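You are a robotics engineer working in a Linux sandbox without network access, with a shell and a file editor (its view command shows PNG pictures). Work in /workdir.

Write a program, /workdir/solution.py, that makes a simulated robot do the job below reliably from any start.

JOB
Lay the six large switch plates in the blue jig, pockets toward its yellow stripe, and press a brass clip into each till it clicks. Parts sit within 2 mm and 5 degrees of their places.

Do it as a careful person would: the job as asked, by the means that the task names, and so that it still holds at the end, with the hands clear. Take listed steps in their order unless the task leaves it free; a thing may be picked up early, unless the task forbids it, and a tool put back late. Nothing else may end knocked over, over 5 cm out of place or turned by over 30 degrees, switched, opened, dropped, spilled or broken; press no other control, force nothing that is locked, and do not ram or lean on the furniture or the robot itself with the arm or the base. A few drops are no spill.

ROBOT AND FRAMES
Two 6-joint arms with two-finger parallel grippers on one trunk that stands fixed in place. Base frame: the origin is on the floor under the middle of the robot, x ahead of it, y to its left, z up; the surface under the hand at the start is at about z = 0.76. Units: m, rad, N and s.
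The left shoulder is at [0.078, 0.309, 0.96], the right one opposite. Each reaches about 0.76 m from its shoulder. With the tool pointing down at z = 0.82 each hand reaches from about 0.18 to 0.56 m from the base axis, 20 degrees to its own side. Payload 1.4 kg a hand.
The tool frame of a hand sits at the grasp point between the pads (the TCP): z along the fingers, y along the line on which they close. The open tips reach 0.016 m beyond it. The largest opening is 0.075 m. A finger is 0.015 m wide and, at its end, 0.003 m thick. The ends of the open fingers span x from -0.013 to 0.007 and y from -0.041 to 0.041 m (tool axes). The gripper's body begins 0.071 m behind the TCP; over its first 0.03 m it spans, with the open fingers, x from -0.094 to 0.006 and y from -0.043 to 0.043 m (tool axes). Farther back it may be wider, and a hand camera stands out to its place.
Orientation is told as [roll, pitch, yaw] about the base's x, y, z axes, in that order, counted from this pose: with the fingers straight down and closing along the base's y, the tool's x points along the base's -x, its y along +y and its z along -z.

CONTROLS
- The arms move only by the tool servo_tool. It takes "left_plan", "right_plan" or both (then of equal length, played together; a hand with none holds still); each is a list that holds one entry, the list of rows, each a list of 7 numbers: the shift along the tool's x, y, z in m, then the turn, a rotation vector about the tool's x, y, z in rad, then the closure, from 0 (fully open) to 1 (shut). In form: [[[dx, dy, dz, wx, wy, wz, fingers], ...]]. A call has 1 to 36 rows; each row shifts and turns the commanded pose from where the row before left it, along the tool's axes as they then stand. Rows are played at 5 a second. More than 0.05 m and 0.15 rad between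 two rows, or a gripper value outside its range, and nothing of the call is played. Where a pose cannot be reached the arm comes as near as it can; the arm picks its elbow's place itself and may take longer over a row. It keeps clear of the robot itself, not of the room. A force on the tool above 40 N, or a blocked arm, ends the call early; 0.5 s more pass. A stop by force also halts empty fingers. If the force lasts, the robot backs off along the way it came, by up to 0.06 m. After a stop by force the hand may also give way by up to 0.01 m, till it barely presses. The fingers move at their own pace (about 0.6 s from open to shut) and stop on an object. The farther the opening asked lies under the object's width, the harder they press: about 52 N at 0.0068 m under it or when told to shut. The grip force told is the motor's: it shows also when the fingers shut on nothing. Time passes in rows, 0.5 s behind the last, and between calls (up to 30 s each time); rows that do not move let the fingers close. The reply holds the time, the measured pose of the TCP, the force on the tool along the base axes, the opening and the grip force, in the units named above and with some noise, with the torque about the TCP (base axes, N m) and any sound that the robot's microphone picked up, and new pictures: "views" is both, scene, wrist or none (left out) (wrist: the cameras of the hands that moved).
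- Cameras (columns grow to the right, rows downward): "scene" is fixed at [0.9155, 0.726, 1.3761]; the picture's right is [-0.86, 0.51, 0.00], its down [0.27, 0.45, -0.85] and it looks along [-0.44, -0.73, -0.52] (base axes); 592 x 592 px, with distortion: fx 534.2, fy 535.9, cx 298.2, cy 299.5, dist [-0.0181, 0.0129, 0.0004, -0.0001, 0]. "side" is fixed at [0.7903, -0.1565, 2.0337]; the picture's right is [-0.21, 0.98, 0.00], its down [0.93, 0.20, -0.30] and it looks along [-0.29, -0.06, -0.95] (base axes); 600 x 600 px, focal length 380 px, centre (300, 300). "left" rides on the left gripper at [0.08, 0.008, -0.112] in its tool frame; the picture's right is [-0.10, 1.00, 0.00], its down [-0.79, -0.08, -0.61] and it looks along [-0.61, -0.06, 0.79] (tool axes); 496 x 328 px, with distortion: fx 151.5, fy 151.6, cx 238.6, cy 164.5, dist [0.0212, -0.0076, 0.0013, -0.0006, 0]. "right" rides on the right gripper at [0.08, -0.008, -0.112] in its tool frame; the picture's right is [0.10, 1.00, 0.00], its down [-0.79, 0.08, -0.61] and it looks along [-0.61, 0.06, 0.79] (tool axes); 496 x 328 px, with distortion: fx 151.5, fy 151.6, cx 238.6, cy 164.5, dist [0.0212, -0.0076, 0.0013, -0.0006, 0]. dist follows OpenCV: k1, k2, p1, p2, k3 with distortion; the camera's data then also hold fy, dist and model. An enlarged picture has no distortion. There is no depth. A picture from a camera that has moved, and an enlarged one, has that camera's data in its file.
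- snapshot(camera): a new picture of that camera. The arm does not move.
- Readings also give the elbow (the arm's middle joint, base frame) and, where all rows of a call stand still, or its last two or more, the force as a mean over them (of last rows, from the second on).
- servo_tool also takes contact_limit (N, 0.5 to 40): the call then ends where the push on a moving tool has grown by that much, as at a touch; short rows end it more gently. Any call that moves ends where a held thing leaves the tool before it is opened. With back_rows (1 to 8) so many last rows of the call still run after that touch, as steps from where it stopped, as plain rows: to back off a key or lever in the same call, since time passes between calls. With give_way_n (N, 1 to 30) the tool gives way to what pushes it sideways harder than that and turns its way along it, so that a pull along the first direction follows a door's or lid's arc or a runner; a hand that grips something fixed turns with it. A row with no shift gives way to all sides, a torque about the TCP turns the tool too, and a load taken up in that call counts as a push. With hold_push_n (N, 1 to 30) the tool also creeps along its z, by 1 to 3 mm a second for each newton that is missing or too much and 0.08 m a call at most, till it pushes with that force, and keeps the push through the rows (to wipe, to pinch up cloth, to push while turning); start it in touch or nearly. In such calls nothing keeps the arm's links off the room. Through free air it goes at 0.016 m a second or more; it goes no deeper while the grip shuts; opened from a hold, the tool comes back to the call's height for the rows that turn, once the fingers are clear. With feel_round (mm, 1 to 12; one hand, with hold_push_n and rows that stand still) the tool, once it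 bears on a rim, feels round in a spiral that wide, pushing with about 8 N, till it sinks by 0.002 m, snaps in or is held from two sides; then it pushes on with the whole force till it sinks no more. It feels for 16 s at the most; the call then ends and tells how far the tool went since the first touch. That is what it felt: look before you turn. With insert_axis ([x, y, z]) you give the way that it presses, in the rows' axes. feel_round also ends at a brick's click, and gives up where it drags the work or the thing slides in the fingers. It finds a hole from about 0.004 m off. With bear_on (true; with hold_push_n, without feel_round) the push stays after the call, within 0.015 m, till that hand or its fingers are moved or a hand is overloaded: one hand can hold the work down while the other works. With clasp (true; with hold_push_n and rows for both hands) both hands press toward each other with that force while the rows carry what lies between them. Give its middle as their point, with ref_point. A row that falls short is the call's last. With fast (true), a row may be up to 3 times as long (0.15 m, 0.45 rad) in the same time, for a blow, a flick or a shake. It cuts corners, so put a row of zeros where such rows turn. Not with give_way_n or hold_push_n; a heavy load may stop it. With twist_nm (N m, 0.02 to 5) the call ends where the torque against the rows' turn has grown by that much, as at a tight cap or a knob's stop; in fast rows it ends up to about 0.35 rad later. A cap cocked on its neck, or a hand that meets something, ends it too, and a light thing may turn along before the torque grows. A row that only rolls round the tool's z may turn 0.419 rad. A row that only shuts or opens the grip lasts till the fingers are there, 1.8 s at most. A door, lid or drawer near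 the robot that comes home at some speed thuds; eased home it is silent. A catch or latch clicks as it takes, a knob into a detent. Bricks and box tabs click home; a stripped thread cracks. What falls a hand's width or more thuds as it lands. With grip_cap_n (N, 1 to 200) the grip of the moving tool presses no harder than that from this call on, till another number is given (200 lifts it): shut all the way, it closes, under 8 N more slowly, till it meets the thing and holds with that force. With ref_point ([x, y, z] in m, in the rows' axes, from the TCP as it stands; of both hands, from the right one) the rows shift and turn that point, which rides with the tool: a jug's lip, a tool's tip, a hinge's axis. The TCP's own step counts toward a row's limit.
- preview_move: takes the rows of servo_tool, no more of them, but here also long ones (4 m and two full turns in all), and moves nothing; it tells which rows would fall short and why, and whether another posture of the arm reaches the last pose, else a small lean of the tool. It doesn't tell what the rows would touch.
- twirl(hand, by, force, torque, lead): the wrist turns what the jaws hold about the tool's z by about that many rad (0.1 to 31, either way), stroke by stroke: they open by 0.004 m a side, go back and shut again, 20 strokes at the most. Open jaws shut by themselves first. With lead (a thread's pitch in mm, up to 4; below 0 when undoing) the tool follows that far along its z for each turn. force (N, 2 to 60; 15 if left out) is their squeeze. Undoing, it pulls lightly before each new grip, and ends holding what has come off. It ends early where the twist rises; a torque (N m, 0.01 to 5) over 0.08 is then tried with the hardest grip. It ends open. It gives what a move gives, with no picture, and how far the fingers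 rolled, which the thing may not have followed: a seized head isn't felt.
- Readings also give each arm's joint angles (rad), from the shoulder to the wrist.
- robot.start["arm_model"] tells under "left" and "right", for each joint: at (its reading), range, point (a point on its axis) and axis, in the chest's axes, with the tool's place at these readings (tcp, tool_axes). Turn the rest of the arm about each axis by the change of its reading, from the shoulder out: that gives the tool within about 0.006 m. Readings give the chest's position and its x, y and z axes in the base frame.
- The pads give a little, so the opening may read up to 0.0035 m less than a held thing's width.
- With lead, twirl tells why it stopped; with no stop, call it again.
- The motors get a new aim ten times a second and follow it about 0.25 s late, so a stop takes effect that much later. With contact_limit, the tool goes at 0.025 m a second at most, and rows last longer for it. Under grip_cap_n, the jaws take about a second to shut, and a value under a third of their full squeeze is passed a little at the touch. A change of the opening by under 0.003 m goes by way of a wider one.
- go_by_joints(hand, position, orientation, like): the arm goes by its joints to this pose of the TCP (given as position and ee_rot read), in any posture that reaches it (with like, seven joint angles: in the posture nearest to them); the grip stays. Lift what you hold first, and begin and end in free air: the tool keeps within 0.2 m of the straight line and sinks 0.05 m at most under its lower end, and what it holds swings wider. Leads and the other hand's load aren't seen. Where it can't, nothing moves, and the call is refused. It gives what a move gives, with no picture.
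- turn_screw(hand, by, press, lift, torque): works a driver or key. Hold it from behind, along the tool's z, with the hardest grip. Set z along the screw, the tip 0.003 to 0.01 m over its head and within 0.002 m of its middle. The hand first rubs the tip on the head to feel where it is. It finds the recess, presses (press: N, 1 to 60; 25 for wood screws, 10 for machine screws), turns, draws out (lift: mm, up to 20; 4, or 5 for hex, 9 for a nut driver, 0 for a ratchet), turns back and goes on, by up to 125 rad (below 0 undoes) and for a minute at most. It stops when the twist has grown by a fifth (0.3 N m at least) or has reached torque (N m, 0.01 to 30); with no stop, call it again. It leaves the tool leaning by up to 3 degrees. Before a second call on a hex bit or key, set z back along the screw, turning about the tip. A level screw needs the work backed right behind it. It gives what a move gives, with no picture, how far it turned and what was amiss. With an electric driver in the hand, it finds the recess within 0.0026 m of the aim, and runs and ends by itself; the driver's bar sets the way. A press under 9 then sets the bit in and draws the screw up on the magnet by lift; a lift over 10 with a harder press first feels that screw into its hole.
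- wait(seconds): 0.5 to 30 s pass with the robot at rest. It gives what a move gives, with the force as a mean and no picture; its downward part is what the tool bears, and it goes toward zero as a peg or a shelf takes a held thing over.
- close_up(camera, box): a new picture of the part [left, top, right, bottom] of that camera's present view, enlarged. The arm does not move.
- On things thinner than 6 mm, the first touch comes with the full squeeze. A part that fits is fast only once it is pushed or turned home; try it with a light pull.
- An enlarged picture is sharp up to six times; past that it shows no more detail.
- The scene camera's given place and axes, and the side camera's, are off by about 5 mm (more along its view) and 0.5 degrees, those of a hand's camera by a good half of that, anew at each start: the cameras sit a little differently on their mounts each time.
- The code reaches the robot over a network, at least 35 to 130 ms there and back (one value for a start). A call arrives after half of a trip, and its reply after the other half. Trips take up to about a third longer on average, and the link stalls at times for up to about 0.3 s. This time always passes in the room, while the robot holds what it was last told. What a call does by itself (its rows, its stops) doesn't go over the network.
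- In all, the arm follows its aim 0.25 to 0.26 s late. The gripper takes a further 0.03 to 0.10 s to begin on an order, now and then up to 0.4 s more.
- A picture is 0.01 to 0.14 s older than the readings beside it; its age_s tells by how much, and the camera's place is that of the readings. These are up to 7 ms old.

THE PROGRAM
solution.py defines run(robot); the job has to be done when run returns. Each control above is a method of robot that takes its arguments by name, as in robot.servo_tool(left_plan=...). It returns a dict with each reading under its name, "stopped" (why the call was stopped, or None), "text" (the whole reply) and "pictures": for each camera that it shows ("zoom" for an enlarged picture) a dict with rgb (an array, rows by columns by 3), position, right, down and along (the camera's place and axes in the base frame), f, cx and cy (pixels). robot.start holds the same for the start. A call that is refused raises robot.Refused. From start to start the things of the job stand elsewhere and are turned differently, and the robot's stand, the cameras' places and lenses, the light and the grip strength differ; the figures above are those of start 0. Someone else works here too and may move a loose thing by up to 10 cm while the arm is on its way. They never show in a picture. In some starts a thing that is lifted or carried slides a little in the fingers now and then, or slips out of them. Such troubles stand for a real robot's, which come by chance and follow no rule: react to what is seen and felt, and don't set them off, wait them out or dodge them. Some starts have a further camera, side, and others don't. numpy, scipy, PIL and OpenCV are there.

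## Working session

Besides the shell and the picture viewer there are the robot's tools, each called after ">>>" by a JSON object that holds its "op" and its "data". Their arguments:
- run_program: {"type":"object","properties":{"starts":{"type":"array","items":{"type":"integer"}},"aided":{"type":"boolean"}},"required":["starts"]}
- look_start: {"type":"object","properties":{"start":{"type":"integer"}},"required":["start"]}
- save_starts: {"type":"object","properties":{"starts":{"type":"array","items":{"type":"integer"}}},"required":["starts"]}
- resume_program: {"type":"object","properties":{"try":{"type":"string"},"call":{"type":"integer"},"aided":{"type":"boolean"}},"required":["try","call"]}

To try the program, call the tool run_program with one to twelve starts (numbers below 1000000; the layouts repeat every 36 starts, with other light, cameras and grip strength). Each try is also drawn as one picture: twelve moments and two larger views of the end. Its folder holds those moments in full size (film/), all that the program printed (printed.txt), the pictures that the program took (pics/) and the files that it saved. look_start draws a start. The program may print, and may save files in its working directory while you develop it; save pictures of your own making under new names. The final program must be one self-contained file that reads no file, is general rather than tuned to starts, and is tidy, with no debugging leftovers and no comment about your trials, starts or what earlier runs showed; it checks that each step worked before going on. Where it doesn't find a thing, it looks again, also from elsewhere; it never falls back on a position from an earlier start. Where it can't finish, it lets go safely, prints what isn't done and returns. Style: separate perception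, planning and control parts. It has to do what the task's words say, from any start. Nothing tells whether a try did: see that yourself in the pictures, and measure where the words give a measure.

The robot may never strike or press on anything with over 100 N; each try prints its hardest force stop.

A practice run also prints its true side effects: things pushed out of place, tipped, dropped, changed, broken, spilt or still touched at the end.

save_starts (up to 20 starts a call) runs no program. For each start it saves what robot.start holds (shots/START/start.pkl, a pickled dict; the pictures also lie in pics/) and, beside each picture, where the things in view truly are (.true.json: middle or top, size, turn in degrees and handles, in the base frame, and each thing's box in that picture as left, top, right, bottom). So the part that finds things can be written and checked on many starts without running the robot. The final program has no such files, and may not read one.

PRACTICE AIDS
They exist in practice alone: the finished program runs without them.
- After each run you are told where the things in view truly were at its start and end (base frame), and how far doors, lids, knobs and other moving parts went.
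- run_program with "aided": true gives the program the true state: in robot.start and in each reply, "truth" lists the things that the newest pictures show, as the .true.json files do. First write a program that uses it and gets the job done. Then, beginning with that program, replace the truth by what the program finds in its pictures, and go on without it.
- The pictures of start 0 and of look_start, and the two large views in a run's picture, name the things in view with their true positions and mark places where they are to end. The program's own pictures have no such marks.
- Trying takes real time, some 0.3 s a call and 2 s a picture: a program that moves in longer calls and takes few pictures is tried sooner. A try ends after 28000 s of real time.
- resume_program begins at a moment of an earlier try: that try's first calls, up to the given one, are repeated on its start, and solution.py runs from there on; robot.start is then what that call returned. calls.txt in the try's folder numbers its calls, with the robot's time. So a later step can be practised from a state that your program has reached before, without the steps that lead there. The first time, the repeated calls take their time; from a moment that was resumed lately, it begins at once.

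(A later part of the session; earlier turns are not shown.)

```bash
cd /workdir && cat src/c_plan.py
```

```text
# ======================================================================
# Planning
# ======================================================================

def park_joints(side):
    return np.array([0.75 * side, 0.1, 0.0, -0.15, 0.0, 0.0])


def view_pose(model, point, yaw, tilt, span, angle=18 * DEG, roll=0.0):
    """Tool pose whose camera is `span` from a point and sees it `angle` off the tool's z.

    The fingertips are 30 degrees off; points at smaller angles are clear of them.
    """
    rotation = hand_rotation(yaw, tilt, roll)
    sight = rotation @ (-np.sin(angle), 0, np.cos(angle))
    return make_pose(np.asarray(point) - span * sight - rotation @ model.mount[:3, 3], rotation)


def lowest_point(model, tool):
    """Height above the table of the fingertips or the camera, whichever is lower."""
    tip, camera = carry(tool, [(0, 0, TIP_Z), model.mount[:3, 3]])[:, 2]
    return min(tip, camera - 0.02) - TABLE_Z


def clear_of_trunk(model, tool):
    return all(x > 0.16 or abs(y) > 0.42 for x, y, _ in carry(tool, [model.mount[:3, 3], ArmModel.TOOL]))


def plan_view(model, point, span, tilt=0.0, turn=0.0, roll=0.0, angle=18 * DEG, clearance=0.04):
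    """A pose that views the point much as asked and that the arm reaches, or None."""
    for more_span, more_tilt in itertools.product((0, 0.04, 0.08, 0.14, 0.2), np.arange(0, 45, 5) * DEG):
        if tilt + more_tilt < 42 * DEG:
            pose = view_pose(model, point, model.bearing(point) + turn, tilt + more_tilt, span + more_span, angle, roll)
            out = np.hypot(*(pose[:2, 3] - model.base[:2]))
            if model.slack(pose) > 0.05 and lowest_point(model, pose) > clearance and out > 0.2 and clear_of_trunk(model, pose):
                return pose
    return None


def plan_lift(model, pose, height):
    """The pose `height` higher, drawn in toward the shoulder as far as the arm needs."""
    inward = rot_z(model.bearing(pose[:3, 3])) @ (-1, 0, 0)
    options = [make_pose(inward * pull) @ raised(pose, height) for pull in np.arange(0, 0.1, 0.002)]
    return next((option for option in options if model.slack(option) > 0), max(options, key=model.slack))


def survey_points(model, shift=0.0):
    """Places on the table that together cover one arm's reach; `shift` moves them between those."""
    rings = ((0.3, (-50, -18, 14, 45)), (0.41, (42, 18, -6, -30)), (0.52, (-28, -8, 12, 32)), (0.64, (26, 10, -6, -22)))
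    return [model.base * (1, 1, 0) + rot_z(-model.side * (bearing + 10 * shift) * DEG) @ (out + 0.05 * shift, 0, TABLE_Z)
            for out, bearings in rings for bearing in bearings]


def points_round(place, turn):
    """Places to look at for a part that may have been moved."""
    return [place + rot_z(turn + quarter * np.pi / 2) @ (0.075, 0, 0) for quarter in range(4)]


def points_along(start, end):
    """Places to look at for a part that left the fingers on the way between two others, the last first."""
    return list(np.linspace(end, start, int(np.linalg.norm(end - start) / 0.07) + 2))


@dataclass(eq=False)
class Part:
    """A loose part where it was last seen, whether it lies askew, and the grasps that failed on it."""
    kind: Kind
    pose: np.ndarray
    askew: bool = False
    failed: list = field(default_factory=list)

    @property
    def foot(self):
        return lying_frame(self.pose, self.kind.size)[0]

    @property
    def size(self):
        return lying_frame(self.pose, self.kind.size)[1]


class Obstacles:
    """Boxes to keep clear of, each given by the pose of its foot and its size."""

    def __init__(self, boxes):
        self.frames = np.array([inverse(pose @ make_pose((0, 0, size[2] / 2))) for pose, size in boxes])
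        self.halves = np.array([size / 2 for _, size in boxes])

    def room(self, points):
        """Least distance of some points from the boxes; below 0 inside one."""
        local = np.einsum("bij,pj->pbi", self.frames[:, :3, :3], points) + self.frames[:, :3, 3]
        return (np.abs(local) - self.halves).max(2).min()


GAPS = np.array([8, 6, 4.5, 3.5, 2.5]) * MM
TILTS = np.arange(0, 49, 3) * DEG
SEATING_TILTS = TILTS[:8]
RIGHTING_TILTS = np.array([44, -25]) * DEG


@dataclass
class Grasp:
    """A way to hold a box of some size: the hand faces `quarter` right angles from its x axis."""
    size: np.ndarray
    quarter: int
    tilt: float
    ahead: float = 0.0
    deep: bool = False
    gap: float = GAPS[0]

    @property
    def width(self):
        return self.size[1 - self.quarter % 2]

    @property
    def height(self):
        """Height of the fingertips above the foot; unless deep, they stay clear of a seat's rim."""
        return 3.5 * MM if self.deep else self.size[2] - 4.8 * MM

    @property
    def hold(self):
        """The tool's pose in the frame of the foot."""
        back = TIP_FRONT * min(1 - self.tilt / (45 * DEG), 1)
        height = self.height + (TIP_FRONT - TIP_BACK) * max(-np.sin(self.tilt), 0)
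        corner = rot_z(self.quarter * np.pi / 2) @ (self.ahead - back, 0, height)
        rotation = hand_rotation(self.quarter * np.pi / 2, self.tilt)
        return make_pose(corner - rotation @ (TIP_FRONT, 0, TIP_Z), rotation)

    @property
    def outline(self):
        """Points on the opened fingers, the gripper's body and the camera, in the tool frame."""
        fingers = [(x, side * (self.width / 2 + y), z) for z, thickness, back in FINGER_SECTIONS[:3]
                   for x in np.linspace(back, TIP_FRONT, 4) for y in (0, self.gap + thickness) for side in (-1, 1)]
        return np.r_[fingers, grid((-94, 6), (-43, 43), [-71]), grid([95], (-25, 0, 25), [-98])]


@dataclass
class Move:
    """One arm takes a part to its seat in a slot or, with no slot, to a spot on the table.

    `goal` is the part's pose in the seat, or else the tool's pose at the spot.
    """
    cost: float
    model: ArmModel
    part: Part
    grasp: Grasp
    goal: np.ndarray
    slot: int = None


def plan_glide(model, tool, gap=GAPS[0]):
    """A far and a near pose from which the hand glides down and outward to `tool`.

    On that way no joint stands still or turns back, so that their friction is predictable.
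    """
    outward = rot_z(model.bearing(tool[:3, 3]))
    return [make_pose(outward @ offset) @ tool for offset in ((-0.016, 0.005 * model.side, 0.024), (-0.4 * gap, 0, 0.009))]


def strain(model, tool):
    """The cost of working at a pose: the straighter the elbow, the coarser the arm moves."""
    if model.slack(tool) < 0.02 or not clear_of_trunk(model, tool) or model.slack(plan_glide(model, tool)[0]) < 0:
        return np.inf
    return (min(model.motors(tool)[2] + 0.4, 0) / 0.3) ** 2


def tilt_cost(tilt):
    return (tilt / 0.3) ** 2 + 0.3 * (tilt > 0)


def fit_fingers(grasp, tool, obstacles):
    """Open a grasp as wide as its surroundings allow; gives the cost of the narrowness."""
    for grasp.gap in GAPS:
        lack = max(2 * MM - obstacles.room(carry(tool, grasp.outline)), 0)
        if not lack:
            break
    return (GAPS[0] - grasp.gap) / (3 * MM) + lack / (0.3 * MM)


def plan_grasps(model, part, obstacles):
    """The grasps that an arm can make on a part, each with its cost, the cheapest first."""
    foot, size, options = part.foot, part.size, []
    if np.hypot(*(foot[:2, 3] - model.base[:2])) > 0.8:
        return options
    for quarter, shift, deep in itertools.product(range(4), (0, -1, 1, -2, 2), {False, part.askew}):
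        for tilt in TILTS:
            grasp = Grasp(size, quarter, tilt, shift * size[quarter % 2] / 7, deep or tilt > SEATING_TILTS[-1])
            tool = foot @ grasp.hold
            effort = strain(model, tool)
            if effort < np.inf:
                cost = effort + tilt_cost(tilt) + fit_fingers(grasp, tool, obstacles) + 0.8 * abs(shift)
                cost += 0.5 * (quarter % 2) + 2 * (part.askew and not deep) + 3 * part.failed.count((model.side, quarter))
                options.append((cost, grasp))
                if tilt >= SEATING_TILTS[-1] and effort < 1:
                    break
    return sorted(options, key=lambda option: option[0])


def seating_cost(model, kind, grasp, jig, slot):
    """The cost of putting a part held like this in a slot, and the pose in which it would sit."""
    seat = jig @ seat_pose(kind, slot)
    seats = [seat @ make_pose(rotation=rot_z(turn)) for turn in np.arange(0, 6, kind.period)]
    effort, seat = min(((strain(model, seat @ grasp.hold), seat) for seat in seats), key=lambda pair: pair[0])
    return 2 * effort if effort < 2.3 and grasp.tilt <= SEATING_TILTS[-1] else np.inf, seat


def plan_seating(model, part, grasps, jig, slot):
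    """The cheapest move that takes a part straight to a slot, or None."""
    best = None
    for cost, grasp in grasps:
        if best and cost >= best.cost:
            break
        if grasp.tilt <= SEATING_TILTS[-1]:
            more, seat = seating_cost(model, part.kind, grasp, jig, slot)
            if cost + more < (best.cost if best else np.inf):
                best = Move(cost + more, model, part, grasp, seat, slot)
    return best


def seating_holds(models, kind, jig, slot):
    """The cheapest holds with which a slot can be served, each as cost, arm and hold."""
    holds = []
    for model, quarter in itertools.product(models, range(4)):
        grasps = [Grasp(kind.size, quarter, tilt) for tilt in SEATING_TILTS]
        holds.append(min(((tilt_cost(grasp.tilt) + seating_cost(model, kind, grasp, jig, slot)[0], model, grasp.hold)
                          for grasp in grasps), key=lambda hold: hold[0]))
    return [hold for hold in holds if hold[0] < min(cost for cost, _, _ in holds) + 2.5]


def free_spots(kind, obstacles, clutter, jig):
    """Places near the jig where a part can be put down and taken up again at any angle."""
    radius = np.hypot(*kind.size[:2]) / 2 + 0.02
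    disc = np.array([(x, y, 5 * MM) for x, y in itertools.product(np.linspace(-radius, radius, 17), repeat=2)
                     if np.hypot(x, y) <= radius])
    spots = grid(np.arange(260, 600, 20), np.arange(-420, 421, 20), [0]) + (0, jig[1, 3], TABLE_Z)
    return [spot for spot in spots if clutter.at(spot + disc) < 0.012 and obstacles.room(spot + disc) > 0]


def plan_spot(model, tool, hold, spots, next_holds, toward):
    """The tool pose that puts down a part now held at `tool` where one of the next holds can take over, or None."""
    facing = np.arctan2(-hold[0, 1], hold[1, 1])
    spots = sorted(spots, key=lambda spot: np.linalg.norm(spot - tool[:3, 3]) + np.linalg.norm(spot - toward))
    for limit in (0.6, 2.3):
        for spot, turn in itertools.product(spots, np.array([0, 30, -30, 60, -60, 90, -90]) * DEG):
            goal = make_pose(spot, rot_z(model.bearing(spot) + turn - facing))
            if (strain(model, goal @ hold) < limit and any(strain(other, goal @ then) < limit for _, other, then in next_holds)
                    and all(model.slack(step) > -0.01 and clear_of_trunk(model, step)
                            for step in plan_carry(model, tool, goal @ hold, 0.028))):
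                return goal @ hold
    return None


def plan_staging(model, part, grasps, spots, next_holds, toward):
    """The cheapest move of a part to a free spot from where one of the next holds can take over."""
    tried = set()
    for cost, grasp in grasps:
        if grasp.quarter not in tried and cost < grasps[0][0] + 3:
            tried.add(grasp.quarter)
            goal = plan_spot(model, part.foot @ grasp.hold, grasp.hold, spots, next_holds, toward)
            if goal is not None:
                return Move(cost, model, part, grasp, goal)
    return None


def upright_holds(models, size):
    return [(0.0, model, Grasp(size, quarter, 0).hold) for model in models for quarter in range(4)]


def righting_grasps(part):
    """Pairs of a grasp and a hold at release that roll a tipped part toward its foot."""
    top = part.foot[:3, :3].T @ part.pose[:3, 2]
    for quarter, tilts in itertools.product(range(4), (RIGHTING_TILTS, RIGHTING_TILTS[::-1])):
        toward = top @ rot_z(quarter * np.pi / 2)[:, 0] * np.sign(tilts[0])
        if toward < -0.5 or top[2] < -0.5 and quarter % 2:
            yield Grasp(part.size, quarter, tilts[0], deep=True), Grasp(part.size, quarter, tilts[1], deep=True).hold


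def plan_rescue(models, part, obstacles, spots):
    """A move that takes a part that lies askew to a free spot, rolling it over if it has tipped; or None."""
    place, righting = part.pose[:3, 3], list(righting_grasps(part))
    for (grasp, release), model in itertools.product(righting, models):
        tool = part.foot @ grasp.hold
        if strain(model, tool) + fit_fingers(grasp, tool, obstacles) + 2 * len(part.failed) < 3:
            goal = plan_spot(model, tool, release, spots, upright_holds(models, part.size), place)
            if goal is not None:
                return Move(0.0, model, part, grasp, goal)
    next_holds = [(0.0, model, grasp.hold) for model in models for grasp, _ in righting]
    moves = [plan_staging(model, part, plan_grasps(model, part, obstacles), spots,
                          next_holds or upright_holds(models, part.size), place) for model in models]
    return min(filter(None, moves), key=lambda move: move.cost, default=None)


def plan_move(models, grasps, slots, jig, spots):
    """The next move, given for each part the grasps of each arm; None if no part can be moved."""
    parts = [part for part in grasps if any(grasps[part].values())]
    if not parts:
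        return None
    kind = parts[0].kind
    holds = [seating_holds(models, kind, jig, slot) for slot in slots]
    direct, costs = {}, np.zeros((len(parts), len(slots)))
    for (i, part), (j, slot) in itertools.product(enumerate(parts), enumerate(slots)):
        moves = filter(None, (plan_seating(model, part, grasps[part][model], jig, slot) for model in models))
        direct[i, j] = min(moves, key=lambda move: move.cost, default=None)
        staged = min((options[0][0] + then + (5 if model is taker else 6 + 4 * options[0][1].tilt)
                      for model, options in grasps[part].items() if options for then, taker, _ in holds[j]), default=100)
        if direct[i, j] and direct[i, j].cost > staged:
            direct[i, j] = None
        costs[i, j] = (direct[i, j].cost if direct[i, j] else staged) + distance(part.pose, jig @ slot_pose(slot))

    for i, j in sorted(zip(*linear_sum_assignment(costs)), key=lambda pair: costs[pair]):
        if direct[i, j]:
            return direct[i, j]
        model, options = min(((m, o) for m, o in grasps[parts[i]].items() if o), key=lambda pair: pair[1][0][0])
        for next_holds in (holds[j], upright_holds(models, kind.size)):
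            move = plan_staging(model, parts[i], options, spots, next_holds, (jig @ slot_pose(slots[j]))[:3, 3])
            if move:
                return move
    return None


def squared(held, quarter):
    """A part's pose in the tool frame once the closing fingers have centred and squared it."""
    across = held[:3, 1 - quarter % 2]
    turn = Rotation.from_rotvec(np.cross(across * np.sign(across[1]), (0, 1, 0))).as_matrix()
    return make_pose(held[:3, 3] * (1, 0, 1), turn @ held[:3, :3])


def plan_carry(model, start, goal, height):
    """Tool poses that lift a held part, take it across level, and end `height` over the goal."""
    turns = [model.motors(pose) for pose in (start, goal)]
    sweep = (turns[1] - turns[0]) @ (1, 0, 0, 0, 0, 1)
    sweep += wrapped(np.arctan2(*goal[1::-1, 1]) - np.arctan2(*start[1::-1, 1]) - sweep)
    unturned = make_pose(goal[:3, 3], rot_z(-sweep) @ goal[:3, :3])
    rest = Rotation.from_matrix(unturned[:3, :3] @ start[:3, :3].T).as_rotvec()
    count = int(max(distance(start, goal) / 0.022, abs(sweep) / 0.12)) + 1
    way = []
    for share in np.linspace(0, 1, count + 1):
        place = start[:3, 3] + share * (goal[:3, 3] - start[:3, 3])
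        rotation = rot_z(share * sweep) @ Rotation.from_rotvec(share * rest).as_matrix() @ start[:3, :3]
        way.append(plan_lift(model, make_pose((*place[:2], goal[2, 3]), rotation), height))
    return way


def plan_insertions(model, kind, seat, held):
    """Ways to seat a held part, as lists of tool poses, the easiest for the arm first.

    The arm is too coarse to hit the seat outright.  So one corner of the part dips
    into it, is drawn against both walls, and the part is then levelled there.
    """
    pull = 15 if kind is PLATE else 10
    stages = np.array([(4.5, 4, 1), (4.5, -9, 1), (-pull, -9, 1), (-pull, -9, 0.25), (-3, -10, 0)])
    ways = []
    for signs in np.array(list(itertools.product((-1, 1), repeat=2))):
        corner = np.r_[signs * kind.size[:2] / 2, 0]
        dip = 3.2 * MM / kind.size[1::-1] * signs[::-1] * (-1, 1)
        way = []
        for inward, height, share in stages:
            pose = nudged(seat, (0, 0, 0, *dip * share, 0))
            aim = corner + np.r_[-signs * inward * MM, kind.seat_depth + height * MM]
            way.append(make_pose(carry(seat, aim) - carry(pose, corner)) @ pose @ inverse(held))
        if model.slack(way[0]) > 0 and model.slack(way[-1]) > -0.04:
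            ways.append(way)
    return sorted(ways, key=lambda way: -model.motors(way[0])[2])
```

```bash
cd /workdir && sed -n 1,300p src/e_job.py
```

```text
# ======================================================================
# The job
# ======================================================================

class Bench:
    """What is known of the work place, and the moves of the empty hands that find it out."""

    # Views for calibration: place along the jig toward the arm's side, span, tilt, turn, roll.
    CALIBRATION_VIEWS = ((0.04, 0.30, 0, 0.5, 0.0), (0.05, 0.25, 0, -0.6, 0.15), (0.0, 0.26, 0.5, 0.0, 0.0),
                         (-0.08, 0.25, 0.6, 0.3, 0.0), (-0.03, 0.24, 0.1, 0.9, -0.2), (0.05, 0.22, 0, 1.4, 0.0),
                         (0.06, 0.21, 0, 0.6, 0.0))

    # How far to each side of the jig the hands look for parts.
    WIDTH = 0.56

    def __init__(self, robot):
        self.arms = [Arm(robot, "left"), Arm(robot, "right")]
        self.calibration = Calibration([arm.model for arm in self.arms])
        self.clutter = Clutter()
        self.loose = []
        self.seated = {PLATE: set(), CLIP: set()}

    @property
    def jig(self):
        return self.calibration.jig

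    @property
    def clicks(self):
        return sum(arm.clicks for arm in self.arms)

    def open_slots(self, kind):
        """The slots that are ready for a part of this kind."""
        return [slot for slot in (SLOTS if kind is PLATE else sorted(self.seated[PLATE])) if slot not in self.seated[kind]]

    def missing(self, kind):
        return len(SLOTS) - len(self.seated[kind]) - sum(part.kind is kind for part in self.loose)

    def undone(self):
        return [f"slot {slot + 1} lacks its {kind.name}" for kind in self.seated for slot in SLOTS if slot not in self.seated[kind]]

    def nearest_arm(self, point):
        return min(self.arms, key=lambda arm: np.linalg.norm(point - arm.model.base))

    def free_spots(self, kind):
        return free_spots(kind, self.obstacles(), self.clutter, self.jig)

    def obstacles(self, but=None):
        boxes = [(make_pose((0, 0, TABLE_Z - 0.1)), np.array([4, 4, 0.1])), (raised(self.jig, -JIG_SIZE[2]), JIG_SIZE)]
        boxes += [(self.jig @ seat_pose(kind, slot), kind.size) for kind in self.seated for slot in self.seated[kind]]
        return Obstacles(boxes + [(part.pose, part.kind.size) for part in self.loose if part is not but])

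    def park(self, arm):
        if arm.holding:
            arm.release()
        if np.abs(arm.q - park_joints(arm.side)).max() > 0.1:
            arm.rise(0.08)
            arm.swing(park_joints(arm.side))

    def fly(self, arm, pose):
        """Take an empty hand to a pose above the things on the table, with the other arm out of the way."""
        for other in self.arms:
            if other is not arm:
                self.park(other)
        q = arm.model.motors(pose)
        for clearance in (0.04, 0.06, 0.09, 0.12):
            arm.rise(clearance)
            way = [arm.model.actual(arm.q + (q - arm.q) * share) for share in np.linspace(0.1, 0.9, 9)]
            if min(lowest_point(arm.model, step) for step in way) > 0.034:
                break
        arm.swing(q)

    def find_jig(self, arm):
        for x, y in ((0.42, 0.0), (0.42, 0.12), (0.42, -0.12), (0.55, 0.0), (0.34, 0.0)):
            point = np.array([x, y, TABLE_Z])
            pose = plan_view(arm.model, point, 0.34, turn=0.3 * arm.side, clearance=0.12)
            if pose is not None:
                self.fly(arm, pose)
                picture = arm.look([point], 0.22)
                fit = find_jig(picture)
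                DBG('findjig', picture=picture, fit=fit, edges=jig_edges())
                if fit:
                    self.calibration.add_jig(arm.model, arm.q, arm.play, picture, fit.pose)
                    self.calibration.solve([arm.model])
                    return
        raise Setback("the jig is not to be seen")

    def view_jig(self, arm):
        known = len(self.calibration.jig_views[arm.model]) > 2
        picture = arm.look(carry(self.jig, JIG_CORNERS), 0.015 if known else 0.05)
        fit = fit_jig(picture, self.jig)
        DBG('jig', picture=picture, fit=fit, edges=jig_edges())
        if fit.score > 0.8 and fit.seen > 0.4:
            self.calibration.add_jig(arm.model, arm.q, arm.play, picture, fit.pose)
            self.calibration.solve([arm.model])

    def view_fingertips(self, arm):
        """Look at the fingertips with the jig's blue face behind them."""
        for along, back in ((0.04, 0.008), (0.02, 0.0), (0.05, 0.016), (0.0, 0.008)):
            point = carry(self.jig, (-back, along * arm.side, 0))
            poses = [view_pose(arm.model, point, yaw_of(self.jig), tilt, 0.195, 30 * DEG) for tilt in (0, 0.15, 0.3)]
            self.fly(arm, next((pose for pose in poses if arm.model.slack(pose) > 0.02), poses[-1]))
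            self.view_jig(arm)
            views = []
            for opening in (0.02, 0.062):
                arm.set_opening(opening, rest=4)
                picture = arm.look(carry(arm.pose, fingertip_points(arm.opening)), 0.012)
                pixels = find_fingertips(picture, self.jig)
                DBG('tips', picture=picture, pixels=pixels, opening=arm.opening, name=arm.name)
                if pixels is not None:
                    views.append((arm.opening, picture, pixels))
            if len(views) == 2:
                for view in views:
                    self.calibration.add_tips(arm.model, *view)
                self.calibration.solve([arm.model])
                if np.abs(self.calibration.misses(arm.model, self.jig)[-2:]).max() < 4:
                    arm.mount_doubt = 0.4 * MM
                    return
                self.calibration.tip_views[arm.model].clear()
        raise Setback(f"the {arm.name} camera does not show its fingertips")

    def touch_jig(self, arm):
        """Rest the fingertips on the jig on both sides of a slot, to learn how far they reach."""
        rest = self.jig @ make_pose((0, 1.5 * SLOT_PITCH * arm.side, TIP_Z), hand_rotation(0))
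        if strain(arm.model, rest) > 4:
            return
        arm.closure = 1 - (SLOT_PITCH - 3 * MM) / FULL_OPENING
        self.fly(arm, plan_lift(arm.model, rest, 0.045))
        arm.approach(raised(rest, 3 * MM), 3 * MM)
        arm.travel(raised(rest, -6 * MM), step=2 * MM)
        picture = arm.look(carry(rest, [(0, 0, TIP_Z)]), 0.07)
        fit = track_jig(picture, self.jig, ())
        DBG('touch', picture=picture, fit=fit, edges=jig_edges(), tip=carry(inverse(fit.pose) @ arm.pose, (0, 0, TIP_Z)), by_model=carry(inverse(self.jig) @ arm.pose, (0, 0, TIP_Z)), lift=arm.lift)
        if fit.score > 0.8 and arm.pose[2, 3] > rest[2, 3] - 4 * MM:
            self.calibration.add_jig(arm.model, arm.q, arm.play, picture, fit.pose)
            self.calibration.add_touch(arm.model, picture, fit.pose)
        arm.closure = 0.0
        arm.rise(0.04)

    def calibrate(self):
        """Learn the jig's place, and where each hand and its camera truly are."""
        for arm in self.arms:
            self.find_jig(arm)
            for number, (along, span, tilt, turn, roll) in enumerate(self.CALIBRATION_VIEWS):
                if number == 3:
                    self.view_fingertips(arm)
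                point = carry(self.jig, (0, along * arm.side, 0))
                pose = plan_view(arm.model, point, span, tilt, turn * arm.side, roll * arm.side)
                if pose is not None:
                    self.fly(arm, pose)
                    self.view_jig(arm)
            self.touch_jig(arm)
            self.calibration.solve(self.calibration.models[:self.arms.index(arm) + 1])
        DBG('cal', jig=self.jig, errors=[a.model.errors for a in self.arms], misses=[[round(float(abs(x).max()), 1) for x in self.calibration.misses(a.model, self.jig)] for a in self.arms])

    def note(self, kind, fit):
        """Bring the list of loose parts up to date with a fit; gives the part, or None if it is fast in a seat."""
        if kind is CLIP and self.clicks > len(self.seated[CLIP]):
            for slot in self.open_slots(CLIP):
                if distance(fit.pose, self.jig @ seat_pose(CLIP, slot)) < 6 * MM:
                    self.seated[CLIP].add(slot)
                    return None
        part = next((p for p in self.loose if p.kind is kind and distance(p.pose, fit.pose) < 0.9 * kind.size[1]), None)
        if part is None:
            part = Part(kind, fit.pose)
            self.loose.append(part)
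        part.pose, part.askew = fit.pose if fit.askew else levelled(fit.pose, part.pose, kind.period), fit.askew
        return part

    def view(self, arm, point, span, margin, **view):
        """A picture of a place from `span` away, or None if the arm has no way to take it."""
        pose = plan_view(arm.model, point, span, **view)
        if pose is None:
            return None
        arm.closure = 0.0
        self.fly(arm, pose)
        return arm.look([point], margin)

    def examine(self, arm, point, close=False, askew=None, **view):
        """Look at the table round a point and give the loose parts there; those of the kind `askew` may lie anyhow."""
        point = np.r_[point[0], np.clip(point[1], self.jig[1, 3] - self.WIDTH, self.jig[1, 3] + self.WIDTH), TABLE_Z]
        span, margin, half = (0.22, 0.055, 0.05) if close else (0.3, 0.09, 0.14)
        picture = self.view(arm, point, span, margin, **view)
        if picture is None:
            return []
        seen = [self.note(kind, fit) for kind, filled in self.seated.items() if len(filled) < len(SLOTS)
                for fit in find_parts(picture, kind, point[:2], half, self.jig, filled, kind is askew)]
        seen = list(filter(None, seen))
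        self.clutter.add(picture, [carry(part.pose, part.kind.corners) for part in seen])
        DBG('examine', picture=picture, point=point, askew=askew, close=close, seated={k.name: set(v) for k, v in self.seated.items()}, fits=[dict(kind=p.kind.name, pose=p.pose, score=p.askew, seen=0) for p in seen])
        return seen

    def survey(self):
        for arm in reversed(self.arms):
            for point in survey_points(arm.model):
                self.examine(arm, point)

    def search(self, kind, points, askew, attempt):
        """Look at some places until no part of a kind is missing; each attempt does so from another side."""
        for point in points:
            self.examine(self.nearest_arm(point), point, askew=kind if askew else None, turn=0.4 * ((attempt + 1) % 3 - 1))
            if self.missing(kind) <= 0:
                return

    def search_everywhere(self, kind, askew, attempt):
        points = list(carry(self.jig, grid([0], (-100, 0, 100), [0])))
        points += [point for arm in self.arms for point in survey_points(arm.model, (attempt + 2) % 3 - 1)]
        self.search(kind, points, askew, attempt)

    def sits(self, picture, kind, slot):
        """Tell whether a picture shows a part in its seat."""
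        seat = seat_pose(kind, slot)
        clips = [carry(self.jig @ seat_pose(CLIP, other), CLIP.corners) for other in self.seated[CLIP]]
        jig = track_jig(picture, self.jig, self.seated[PLATE], clips + [carry(self.jig @ seat, kind.corners)])
        fit = fit_part(picture, kind, jig.pose @ seat, SEATED, covers=clips if kind is PLATE else ())
        off = step_between(jig.pose @ seat, fit.pose)
        DBG('inspect', picture=picture, fit=fit, kind=kind, off=off * 1e3, slot=slot)
        if kind is CLIP:
            return fit.score > 0.35 and np.abs(off[:2]).max() < 3 * MM
        return fit.score > 0.55 and (np.abs(off) < (2 * MM, 2 * MM, 2.5 * MM, 0.06, 0.035, 0.06)).all()

    def check(self, slot, kinds):
        """Those of some kinds that are not seen in a slot, neither from one side nor from another."""
        point = carry(self.jig @ slot_pose(slot), (0, 0, PLATE.size[2]))
        for turn in (0.0, 0.6, -0.6):
            picture = self.view(self.nearest_arm(point), point, 0.2, 0.05, turn=turn) if kinds else None
            kinds = [kind for kind in kinds if picture is None or not self.sits(picture, kind, slot)]
        return kinds

    def audit(self):
        """Look at all that has been seated, and strike off what is not in place."""
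        for slot in SLOTS:
            for kind in self.check(slot, [kind for kind in self.seated if slot in self.seated[kind]]):
                print(f"The {kind.name} of slot {slot + 1} is not in its seat.")
                self.seated[kind].remove(slot)


class Handling:
    """The steps by which an arm makes one move."""

    CARRY_HEIGHT = {PLATE: 0.03, CLIP: 0.036}
    SEAT_SLACK = {PLATE: 1.5 * MM, CLIP: 2.2 * MM}

    # How much lower the motors tell the fingertips to be while these rest on something.
    FLEX = 1.0 * MM

    def __init__(self, bench, arm, move):
        self.bench, self.arm, self.move = bench, arm, move
        self.part, self.kind, self.grasp = move.part, move.part.kind, move.grasp
        self.clicks = arm.clicks
        self.held = None

    @property
    def clicked(self):
        return self.arm.clicks > self.clicks

    def hover(self):
        """Bring the open hand over the part and take a last look at it; gives the picture."""
        arm, part, grasp = self.arm, self.part, self.grasp
        arm.closure = 1 - min((grasp.width + 2 * grasp.gap) / FULL_OPENING, 1)
        hover = plan_glide(arm.model, part.foot @ grasp.hold)[0]
        self.bench.fly(arm, plan_lift(arm.model, plan_glide(arm.model, hover)[0], 5 * MM))
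        arm.travel(hover, step=6 * MM)
        arm.correct(hover)
        picture = arm.look(carry(part.pose, self.kind.corners), 0.01)
        fit = fit_lying(picture, self.kind, part.pose, part.askew)
        DBG('hover', picture=picture, fit=fit, kind=self.kind, was=part.pose, askew=part.askew)
        if fit.score < 0.45:
            raise Setback(f"the {self.kind.name} is not under the hand")
        part.pose = fit.pose if part.askew else levelled(fit.pose, part.pose, self.kind.period)
        return picture

    def reach(self, tool, tolerance):
        """Bring the open fingers down beside the part, to within `tolerance` of the right height."""
        sideways = min(self.grasp.gap / 2, 2.5 * MM)
        if not self.arm.approach(tool, (sideways, sideways, tolerance), self.grasp.gap, 5):
            raise Setback(f"the fingers do not get down beside the {self.kind.name}")

    def feel_floor(self):
        """Rest the open fingers on the table beside the part; gives how much higher than expected that is."""
        arm, tool = self.arm, self.part.pose @ self.grasp.hold
        self.reach(tool, 3 * MM)
        arm.travel(raised(tool, -self.grasp.height - 8 * MM), step=3 * MM)
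        rise = arm.fingertips[:, 2].min() + self.FLEX - self.part.pose[2, 3]
        DBG('floor', kind=self.kind, rise=rise, z=self.part.pose[2, 3], lift=arm.lift, name=arm.name, tilt=self.grasp.tilt, tool=arm.pose)
        arm.travel(plan_glide(arm.model, tool, self.grasp.gap)[1], step=6 * MM, rest=0)
        if abs(rise) > 6 * MM:
            raise Setback(f"the {self.kind.name} does not stand free on the table")
        return rise

    def pick(self):
        """Take hold of a part that stands on the table, at a well known height."""
        arm, part = self.arm, self.part
        picture = self.hover()
        part.pose = picture.slid(part.pose, self.feel_floor())
        self.reach(part.pose @ self.grasp.hold, 0.9 * MM if self.move.slot is not None else 2 * MM)
        arm.set_opening(0, rest=3)
        self.held = squared(inverse(arm.pose) @ part.pose, self.grasp.quarter)
        DBG('grip', miss=(part.pose @ self.grasp.hold - arm.pose)[:3, 3], opening=arm.opening, width=self.grasp.width)
```

```bash
cd /workdir && sed -n 301,560p src/e_job.py; cat src/z_debug.py src/x5.py; cat /tmp/simplan.py; cat dev/det4.py
```

```text
        if not arm.holds(self.grasp.width):
            raise Setback(f"the fingers did not close on the {self.kind.name}")

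    def pick_askew(self):
        """Take hold of a part that lies anyhow, as deep as the fingers get."""
        arm, before = self.arm, self.part.pose
        foot = self.part.foot
        self.hover()
        tool = self.part.pose @ inverse(before) @ foot @ self.grasp.hold
        self.reach(raised(tool, 7 * MM), 2 * MM)
        arm.travel(raised(tool, -1 * MM), step=2 * MM)
        arm.set_opening(0, rest=3)
        DBG('grip', miss=(tool - arm.pose)[:3, 3], opening=arm.opening, width=self.grasp.width)
        if not arm.holding:
            raise Setback(f"the fingers did not close on the {self.kind.name}")

    def bring(self, tool, foot_z):
        """Carry the held part across to over a tool pose at which its foot would be at `foot_z`."""
        arm = self.arm
        height = max(TABLE_Z + self.CARRY_HEIGHT[self.kind] - foot_z, arm.pose[2, 3] + 0.02 - tool[2, 3])
        arm.travel(*plan_carry(arm.model, arm.pose, tool, height))
        if not arm.holding:
            raise Setback(f"the {self.kind.name} has left the fingers")

    def put_down(self, tool):
        """Lower the held part until it rests on the table, and let go."""
        arm = self.arm
        self.bring(tool, TABLE_Z)
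        arm.travel(raised(tool, 6 * MM), step=5 * MM, rest=0)
        arm.travel(raised(tool, -9 * MM), step=2.5 * MM)
        DBG('putdown', z=arm.pose[2, 3] - tool[2, 3], lift=arm.lift)
        if arm.pose[2, 3] > tool[2, 3] + 7 * MM:
            self.bench.clutter.mark(tool)
            raise Setback(f"something is in the way under the {self.kind.name}")
        arm.release()

    def put_aside(self):
        """Put the held part on a free spot, to take hold of it anew."""
        arm, part = self.arm, self.part
        arm.relax()
        hold = self.grasp.hold if self.held is None else inverse(self.held)
        goal = plan_spot(arm.model, arm.pose, hold, self.bench.free_spots(self.kind),
                         upright_holds([arm.model], part.size), arm.pose[:3, 3])
        self.put_down(part.foot @ hold if goal is None else goal)

    def measure(self, thorough):
        """From one picture, find how the part lies in the fingers; gives the pose of its seat."""
        bench, arm, kind = self.bench, self.arm, self.kind
        if not arm.holds(self.grasp.width):
            raise Setback(f"the {kind.name} is not square in the fingers")
        slot = carry(bench.jig @ slot_pose(self.move.slot), PLATE.corners)
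        picture = arm.look(np.r_[slot, carry(arm.pose @ self.held, kind.corners)], 0.018)
        fit = fit_held(picture, kind, arm.pose @ self.held, self.grasp.quarter, thorough)
        DBG('held', picture=picture, fit=fit, kind=kind, was=arm.pose @ self.held, tool=arm.pose)
        self.held = inverse(arm.pose) @ fit.pose
        jig = track_jig(picture, bench.jig, bench.seated[PLATE], [carry(fit.pose, kind.corners)])
        DBG('track', picture=picture, fit=jig, edges=jig_edges(bench.seated[PLATE]), was=bench.jig)
        return jig.pose @ inverse(bench.jig) @ self.move.goal

    def work_in(self, way):
        """Take the held part along a way into its seat; tells whether it has gone in."""
        arm = self.arm
        arm.approach(way[0], (1.5 * MM, 1.5 * MM, 2 * MM))
        arm.travel(*way[1:], step=2.5 * MM)
        seat = self.measure(thorough=False)
        off = step_between(seat, arm.pose @ self.held)
        DBG('inserted', kind=self.kind, off=off * 1e3, lift=arm.lift, clicked=self.clicked, slot=self.move.slot)
        return np.abs(off[:2]).max() < self.SEAT_SLACK[self.kind] and off[2] < self.kind.seat_depth - 1.2 * MM

    def press_home(self):
        """Push the clip down ever harder until it clicks."""
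        arm = self.arm
        arm.relax()
        start = arm.aim
        for depth in np.arange(10, 35, 6) * MM:
            if self.clicked or arm.lift > 30:
                break
            arm.press(start, depth)
            DBG('press', depth=depth, lift=arm.lift, z=arm.pose[2, 3], clicked=self.clicked)

    def insert(self):
        """Carry the held part to its seat, work it in, and let go."""
        arm, goal = self.arm, self.move.goal
        self.bring(goal @ inverse(self.held), goal[2, 3])
        for attempt in range(4):
            ways = plan_insertions(arm.model, self.kind, self.measure(thorough=True), self.held)
            if not ways:
                break
            way = ways[attempt // 2 % len(ways)]
            if self.work_in(way):
                if self.kind is PLATE:
                    return arm.release()
                self.press_home()
            arm.relax()
            arm.play_rows([], rest=1)
            if self.kind is CLIP and self.clicked:
                return arm.release()
            arm.travel(plan_lift(arm.model, arm.pose, 0.008), plan_glide(arm.model, way[0])[0], step=4 * MM)
        raise Setback(f"the {self.kind.name} does not go into its seat")

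    def confirm_seated(self):
        bench, arm, kind, slot = self.bench, self.arm, self.kind, self.move.slot
        arm.closure = 0.0
        arm.travel(plan_lift(arm.model, arm.pose, 0.02))
        picture = arm.look(carry(bench.jig @ slot_pose(slot), PLATE.corners), 0.02)
        if not bench.sits(picture, kind, slot) and bench.check(slot, [kind]):
            raise Setback(f"the {kind.name} does not sit in its seat")
        bench.seated[kind].add(slot)

    def make(self):
        part = self.part
        part.failed.append((self.arm.side, self.grasp.quarter))
        if part.askew:
            self.pick_askew()
        else:
            self.pick()
        self.bench.loose.remove(part)
        if self.move.slot is None:
            self.put_down(self.move.goal)
        else:
            self.insert()
            self.confirm_seated()

    def abandon(self):
        """After a setback, put down what the hand still holds and take the hand clear."""
        arm = self.arm
        for _ in range(3):
            if not arm.holding or self.clicked and self.kind is CLIP:
                break
            with suppress(Setback):
                self.put_aside()
        if arm.holding:
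            arm.release()
        elif lowest_point(arm.model, arm.pose) < 0.03:
            arm.withdraw(3 * MM)


class Job:
    """Chooses the moves, and finds the parts again when one of them goes wrong."""

    def __init__(self, robot):
        self.bench = Bench(robot)
        self.arm_of = {arm.model: arm for arm in self.bench.arms}
        self.trail = []
        self.setbacks = 0
        self.mishandled = set()

    def report(self, setback):
        self.setbacks += 1
        DBG('setback', text=str(setback))
        print(f"Setback: {setback}.")

    def insist(self, step):
        for _ in range(2):
            try:
                return step()
            except Setback as setback:
                self.report(setback)
        return step()

    def plan(self, kind):
        """The next move: parts that lie askew come first, since they may be in the way."""
        bench, models = self.bench, list(self.arm_of)
        parts = sorted((part for part in bench.loose if part.kind is kind), key=lambda part: len(part.failed))
        spots = bench.free_spots(kind)
        for part in parts:
            move = part.askew and len(part.failed) < 6 and plan_rescue(models, part, bench.obstacles(but=part), spots)
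            if move:
                return move
        grasps = {part: {model: plan_grasps(model, part, bench.obstacles(but=part)) for model in models}
                  for part in parts if not part.askew}
        return plan_move(models, grasps, bench.open_slots(kind), bench.jig, spots)

    def confirm(self, arm, part):
        """Look closely at a part; tells whether it and its neighbours lie as they were known."""
        bench, before, askew, count = self.bench, part.pose, part.askew, len(self.bench.loose)
        doubtful = part.kind if askew or part.failed else None
        for turn in np.roll((0.0, 0.5, -0.5), len(part.failed))[:2]:
            if part in bench.examine(arm, before[:3, 3], True, doubtful, turn=turn, angle=20 * DEG):
                change = step_between(before, part.pose)
                still = np.abs(change[:3]).max() < 7 * MM and np.abs(change[3:]).max() < 0.2
                return still and part.askew == askew and count == len(bench.loose)
        bench.loose.remove(part)
        self.trail = [before[:3, 3]] + points_round(before[:3, 3], self.setbacks)
        raise Setback(f"a {part.kind.name} is no longer where it was")

    def make(self, move):
        arm, part = self.arm_of[move.model], move.part
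        DBG('move', kind=part.kind, arm=arm.name, grasp=(move.grasp.quarter, move.grasp.tilt, move.grasp.ahead, move.grasp.gap), cost=move.cost, slot=move.slot, pose=part.pose, goal=move.goal, askew=part.askew)
        handling = Handling(self.bench, arm, move)
        try:
            handling.make()
        except Setback:
            self.mishandled.add(part.kind)
            if arm.holding and part in self.bench.loose:
                self.bench.loose.remove(part)
            handling.abandon()
            raise
        finally:
            if part not in self.bench.loose and move.slot not in self.bench.seated[part.kind]:
                hand = arm.pose[:3, 3]
                self.trail = points_along(part.pose[:3, 3], hand) + points_round(hand, self.setbacks)

    def place_all(self, kind):
        bench, searches = self.bench, 0
        for _ in range(70):
            if not bench.open_slots(kind):
                return
            try:
                if self.trail:
                    trail, self.trail = self.trail, []
                    bench.search(kind, trail, kind in self.mishandled, self.setbacks)
                    continue
                move = self.plan(kind)
                if move is None or bench.missing(kind) > 0 and not searches:
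                    if searches == 3:
                        return
                    searches += 1
                    bench.search_everywhere(kind, kind in self.mishandled or searches > 1, searches)
                elif self.confirm(self.arm_of[move.model], move.part):
                    self.make(move)
            except Setback as setback:
                self.report(setback)

    def work(self):
        bench = self.bench
        self.insist(bench.calibrate)
        self.insist(bench.survey)
        for _ in range(2):
            for kind in (PLATE, CLIP):
                self.place_all(kind)
            self.insist(bench.audit)
            if not bench.undone():
                break
            self.mishandled = {PLATE, CLIP}

    def finish(self):
        """Take both hands clear, and tell what is not done."""
        for arm in self.bench.arms:
            with suppress(Setback):
                self.insist(lambda: self.bench.park(arm))
        undone = self.bench.undone()
        print("Not done: " + "; ".join(undone) + "." if undone else "All six plates are in the jig with their clips clicked in.")


def run(robot):
    job = Job(robot)
    try:
        job.work()
    except Setback as setback:
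        print(f"Giving up: {setback}.")
    finally:
        job.finish()


# ---- development harness (never part of the final file)
import pickle, traceback, time
np.set_printoptions(precision=3, suppress=True, linewidth=200)
LOG = []; LIMIT = 2200
STATE = dict(t=0.0, calls=0, truth=None)
def DBG(tag, **kw):
    e = dict(tag=tag, t=STATE['t'], call=STATE['calls'])
    for k, v in kw.items():
        if isinstance(v, Picture):
            v = dict(png=cv2.imencode('.jpg', v.rgb, [cv2.IMWRITE_JPEG_QUALITY, 97])[1], f=v.focal, centre=v.centre, pose=v.pose, hidden=cv2.imencode('.png', v.hidden)[1])
        elif isinstance(v, Fit): v = dict(vars(v))
        elif isinstance(v, Kind): v = v.name
        elif isinstance(v, np.ndarray): v = v.astype(np.float32) if v.size > 100 else v.copy()
        e[k] = v
    LOG.append(e)
class Proxy:
    def __init__(s, robot): s._r = robot; s.start = robot.start; s.Refused = robot.Refused; STATE['truth'] = robot.start.get('truth')
    def __getattr__(s, n):
        f = getattr(s._r, n)
        def g(**kw):
            if STATE['t'] > LIMIT: raise KeyError('debug time limit')
            r = f(**kw); STATE['calls'] += 1; STATE['t'] = r.get('t', STATE['t'])
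            LOG.append(dict(tag='call', n=n, t=STATE['t'], call=STATE['calls'], kw=kw, r={k: v for k, v in r.items() if k != 'pictures'}))
            return r
        return g
def guarded(body):
    def run(robot):
        t0 = time.process_time()
        try: body(Proxy(robot))
        except Exception: print(traceback.format_exc()[-900:])
        finally:
            pickle.dump(LOG, open('log.pkl', 'wb')); print('t %.0f calls %d cpu %.0f' % (STATE['t'], STATE['calls'], time.process_time() - t0))
    return run
if 'run' in globals(): run = guarded(run)

# ---- deliberate drops (development only)
import random
_bring = Handling.bring
_rng = random.Random(); _drops = []
def _dropping(self, tool, foot_z):
    arm = self.arm
    if not _drops: _rng.seed(int(abs(arm.q).sum() * 1e6)); _drops.append(None)
    if self.move.slot is not None and _drops.count(self.kind) < 2 and len(self.bench.seated[self.kind]) >= 2 and _rng.random() < 0.6:
        _drops.append(self.kind)
        way = plan_carry(arm.model, arm.pose, tool, TABLE_Z + self.CARRY_HEIGHT[self.kind] - foot_z)
        k = max(1, len(way) - _rng.randrange(0, 5))
        arm.travel(*way[:k], rest=0)
        DBG('drop', kind=self.kind, pose=arm.pose @ self.held)
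        arm.closure = 1 - (self.grasp.width + 8 * MM) / FULL_OPENING
        arm.travel(*(way[k:k + 3] or way[-1:]))
        raise Setback('dropped on purpose')
    _bring(self, tool, foot_z)
Handling.bring = _dropping
exec(open('/workdir/dev/lib.py').read())
import time
st=pickle.load(open('shots/0/start.pkl','rb')); JT=pickle.load(open('dev/jigtrue.pkl','rb'))
class R: start=st
for s in map(int,sys.argv[1:]):
    job=Job(R); b=job.bench; b.calibration.jig=make_pose((*JT[s],0.772)); t0=time.time()
    b.clutter.level[:]=0; b.clutter.level[int((JT[s][0]+0.07-0.45)/0.002)+275:]=1
    for t in TR[s]:
        if 'large' in t['name'] or 'brass' in t['name']:
            b.loose.append(Part(PLATE if 'large' in t['name'] else CLIP,make_pose((*t['centre'][:2],0.76),rot_z(t['yaw']*DEG))))
    out=[]
    for kind in (PLATE,CLIP):
        for n in range(20):
            if len(b.seated[kind])==6: break
            m=job.plan(kind)
            if m is None: out.append('NONE'); break
            g=m.grasp; out.append('%s%s%s%s%s'%('RL'[m.model.side>0],g.quarter,'t%d'%round(g.tilt/DEG) if g.tilt else '','!%.0f'%m.cost if m.cost>3.5 else '','>%d'%m.slot if m.slot is not None else '>s'))
            if m.slot is None: m.part.pose=m.goal
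            else: b.loose.remove(m.part); b.seated[kind].add(m.slot)
        out.append('|')
    print(s,len(out)-2,'%.0fs'%(time.time()-t0),' '.join(out),flush=True)
exec(open('/workdir/dev/lib.py').read())
# detection over survey and confirm pictures; truth from layout (before anything of that kind moved)
import time,multiprocessing as mp
cv2.setNumThreads(1)
JT=pickle.load(open('dev/jigtrue.pkl','rb')); KIND={'plate':(PLATE,'large'),'clip':(CLIP,'brass')}[sys.argv[1]]
def one(run):
    kind,nm=KIND; L=log(run); s=int(run.split('start')[1])%36; J=[e for e in L if e['tag']=='cal'][0]['jig']
    W=J@inverse(make_pose((*JT[s],0.772))); tr=[W@make_pose((*t['centre'][:2],0.76),rot_z(t['yaw']*DEG)) for t in TR[s] if nm in t['name']]
    R=[]; last=[]; moved=False
    for e in L:
        if e['tag']=='move': moved=True
        if e['tag']=='grip': pass
        if e['tag']!='examine': continue
        if moved and (e['picture']['pose'][2,3]>1.0 or any(np.linalg.norm(e['point']-q)<0.003 for q in last) or min(distance(k,make_pose(e['point'])) for k in tr)>0.012): continue
        last.append(e['point']); p=pic(e['picture']); t0=time.time()
        F=[f for f in find_parts(p,kind,e['point'],0.05 if moved else 0.14,J) if (abs(carry(inverse(J),f.pose[:3,3])[:2])>JIG_SIZE[:2]/2).any()]; dt=time.time()-t0
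        hit=set()
        def crop(pose,txt,ov):
            c=p.project(carry(pose,[(0,0,.006)]))[0]; k=160/(p.scale(pose)*(45 if kind is CLIP else 90))
            im=cv2.getRectSubPix(draw(p,[(kind.edges,pose)]*ov,k),(160,160),tuple(map(float,c*k))); cv2.putText(im,txt,(2,12),0,.4,(0,0,255)); return im
        for f in F:
            i=min(range(6),key=lambda i:distance(tr[i],f.pose)); ok=distance(tr[i],f.pose)<0.013 and abs(wrapped(yaw_of(f.pose)-yaw_of(tr[i]),kind.period))<0.15
            if ok: hit.add(i)
            if ok or not moved: R.append(('tp' if ok else 'fp',f.score,crop(f.pose,f"{run[9:]} {e['call']} {'' if ok else 'FP'}{f.score:.2f}",1),dt))
        for i,k in enumerate(tr):
            px=p.project(carry(k,kind.corners)); vis=(px>4).all() and (px<(492,324)).all() and not p.sample(p.hidden,px[None]).any() and abs(k[:2,3]-e['point'][:2]).max()<(0.012 if moved else 0.13)
            if vis and i not in hit: R.append(('miss',0,crop(k,f"{run[9:]} {e['call']} miss",0),dt))
    return R
with mp.Pool(2) as P: R=sum(P.map(one,sys.argv[2:]),[])
tp=sorted([r for r in R if r[0]=='tp'],key=lambda r:r[1]); fp=sorted([r for r in R if r[0]=='fp'],key=lambda r:-r[1]); ms=[r for r in R if r[0]=='miss']
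print('tp',len(tp),np.percentile([r[1] for r in tp],[0,1,5,50]),'fp',len(fp),[round(float(r[1]),2) for r in fp[:12]],'miss',len(ms),'time',np.mean([r[3] for r in R]))
mont([r[2] for r in tp[:10]+fp[:10]+ms[:20]],'pics/m.png',10,1)
```

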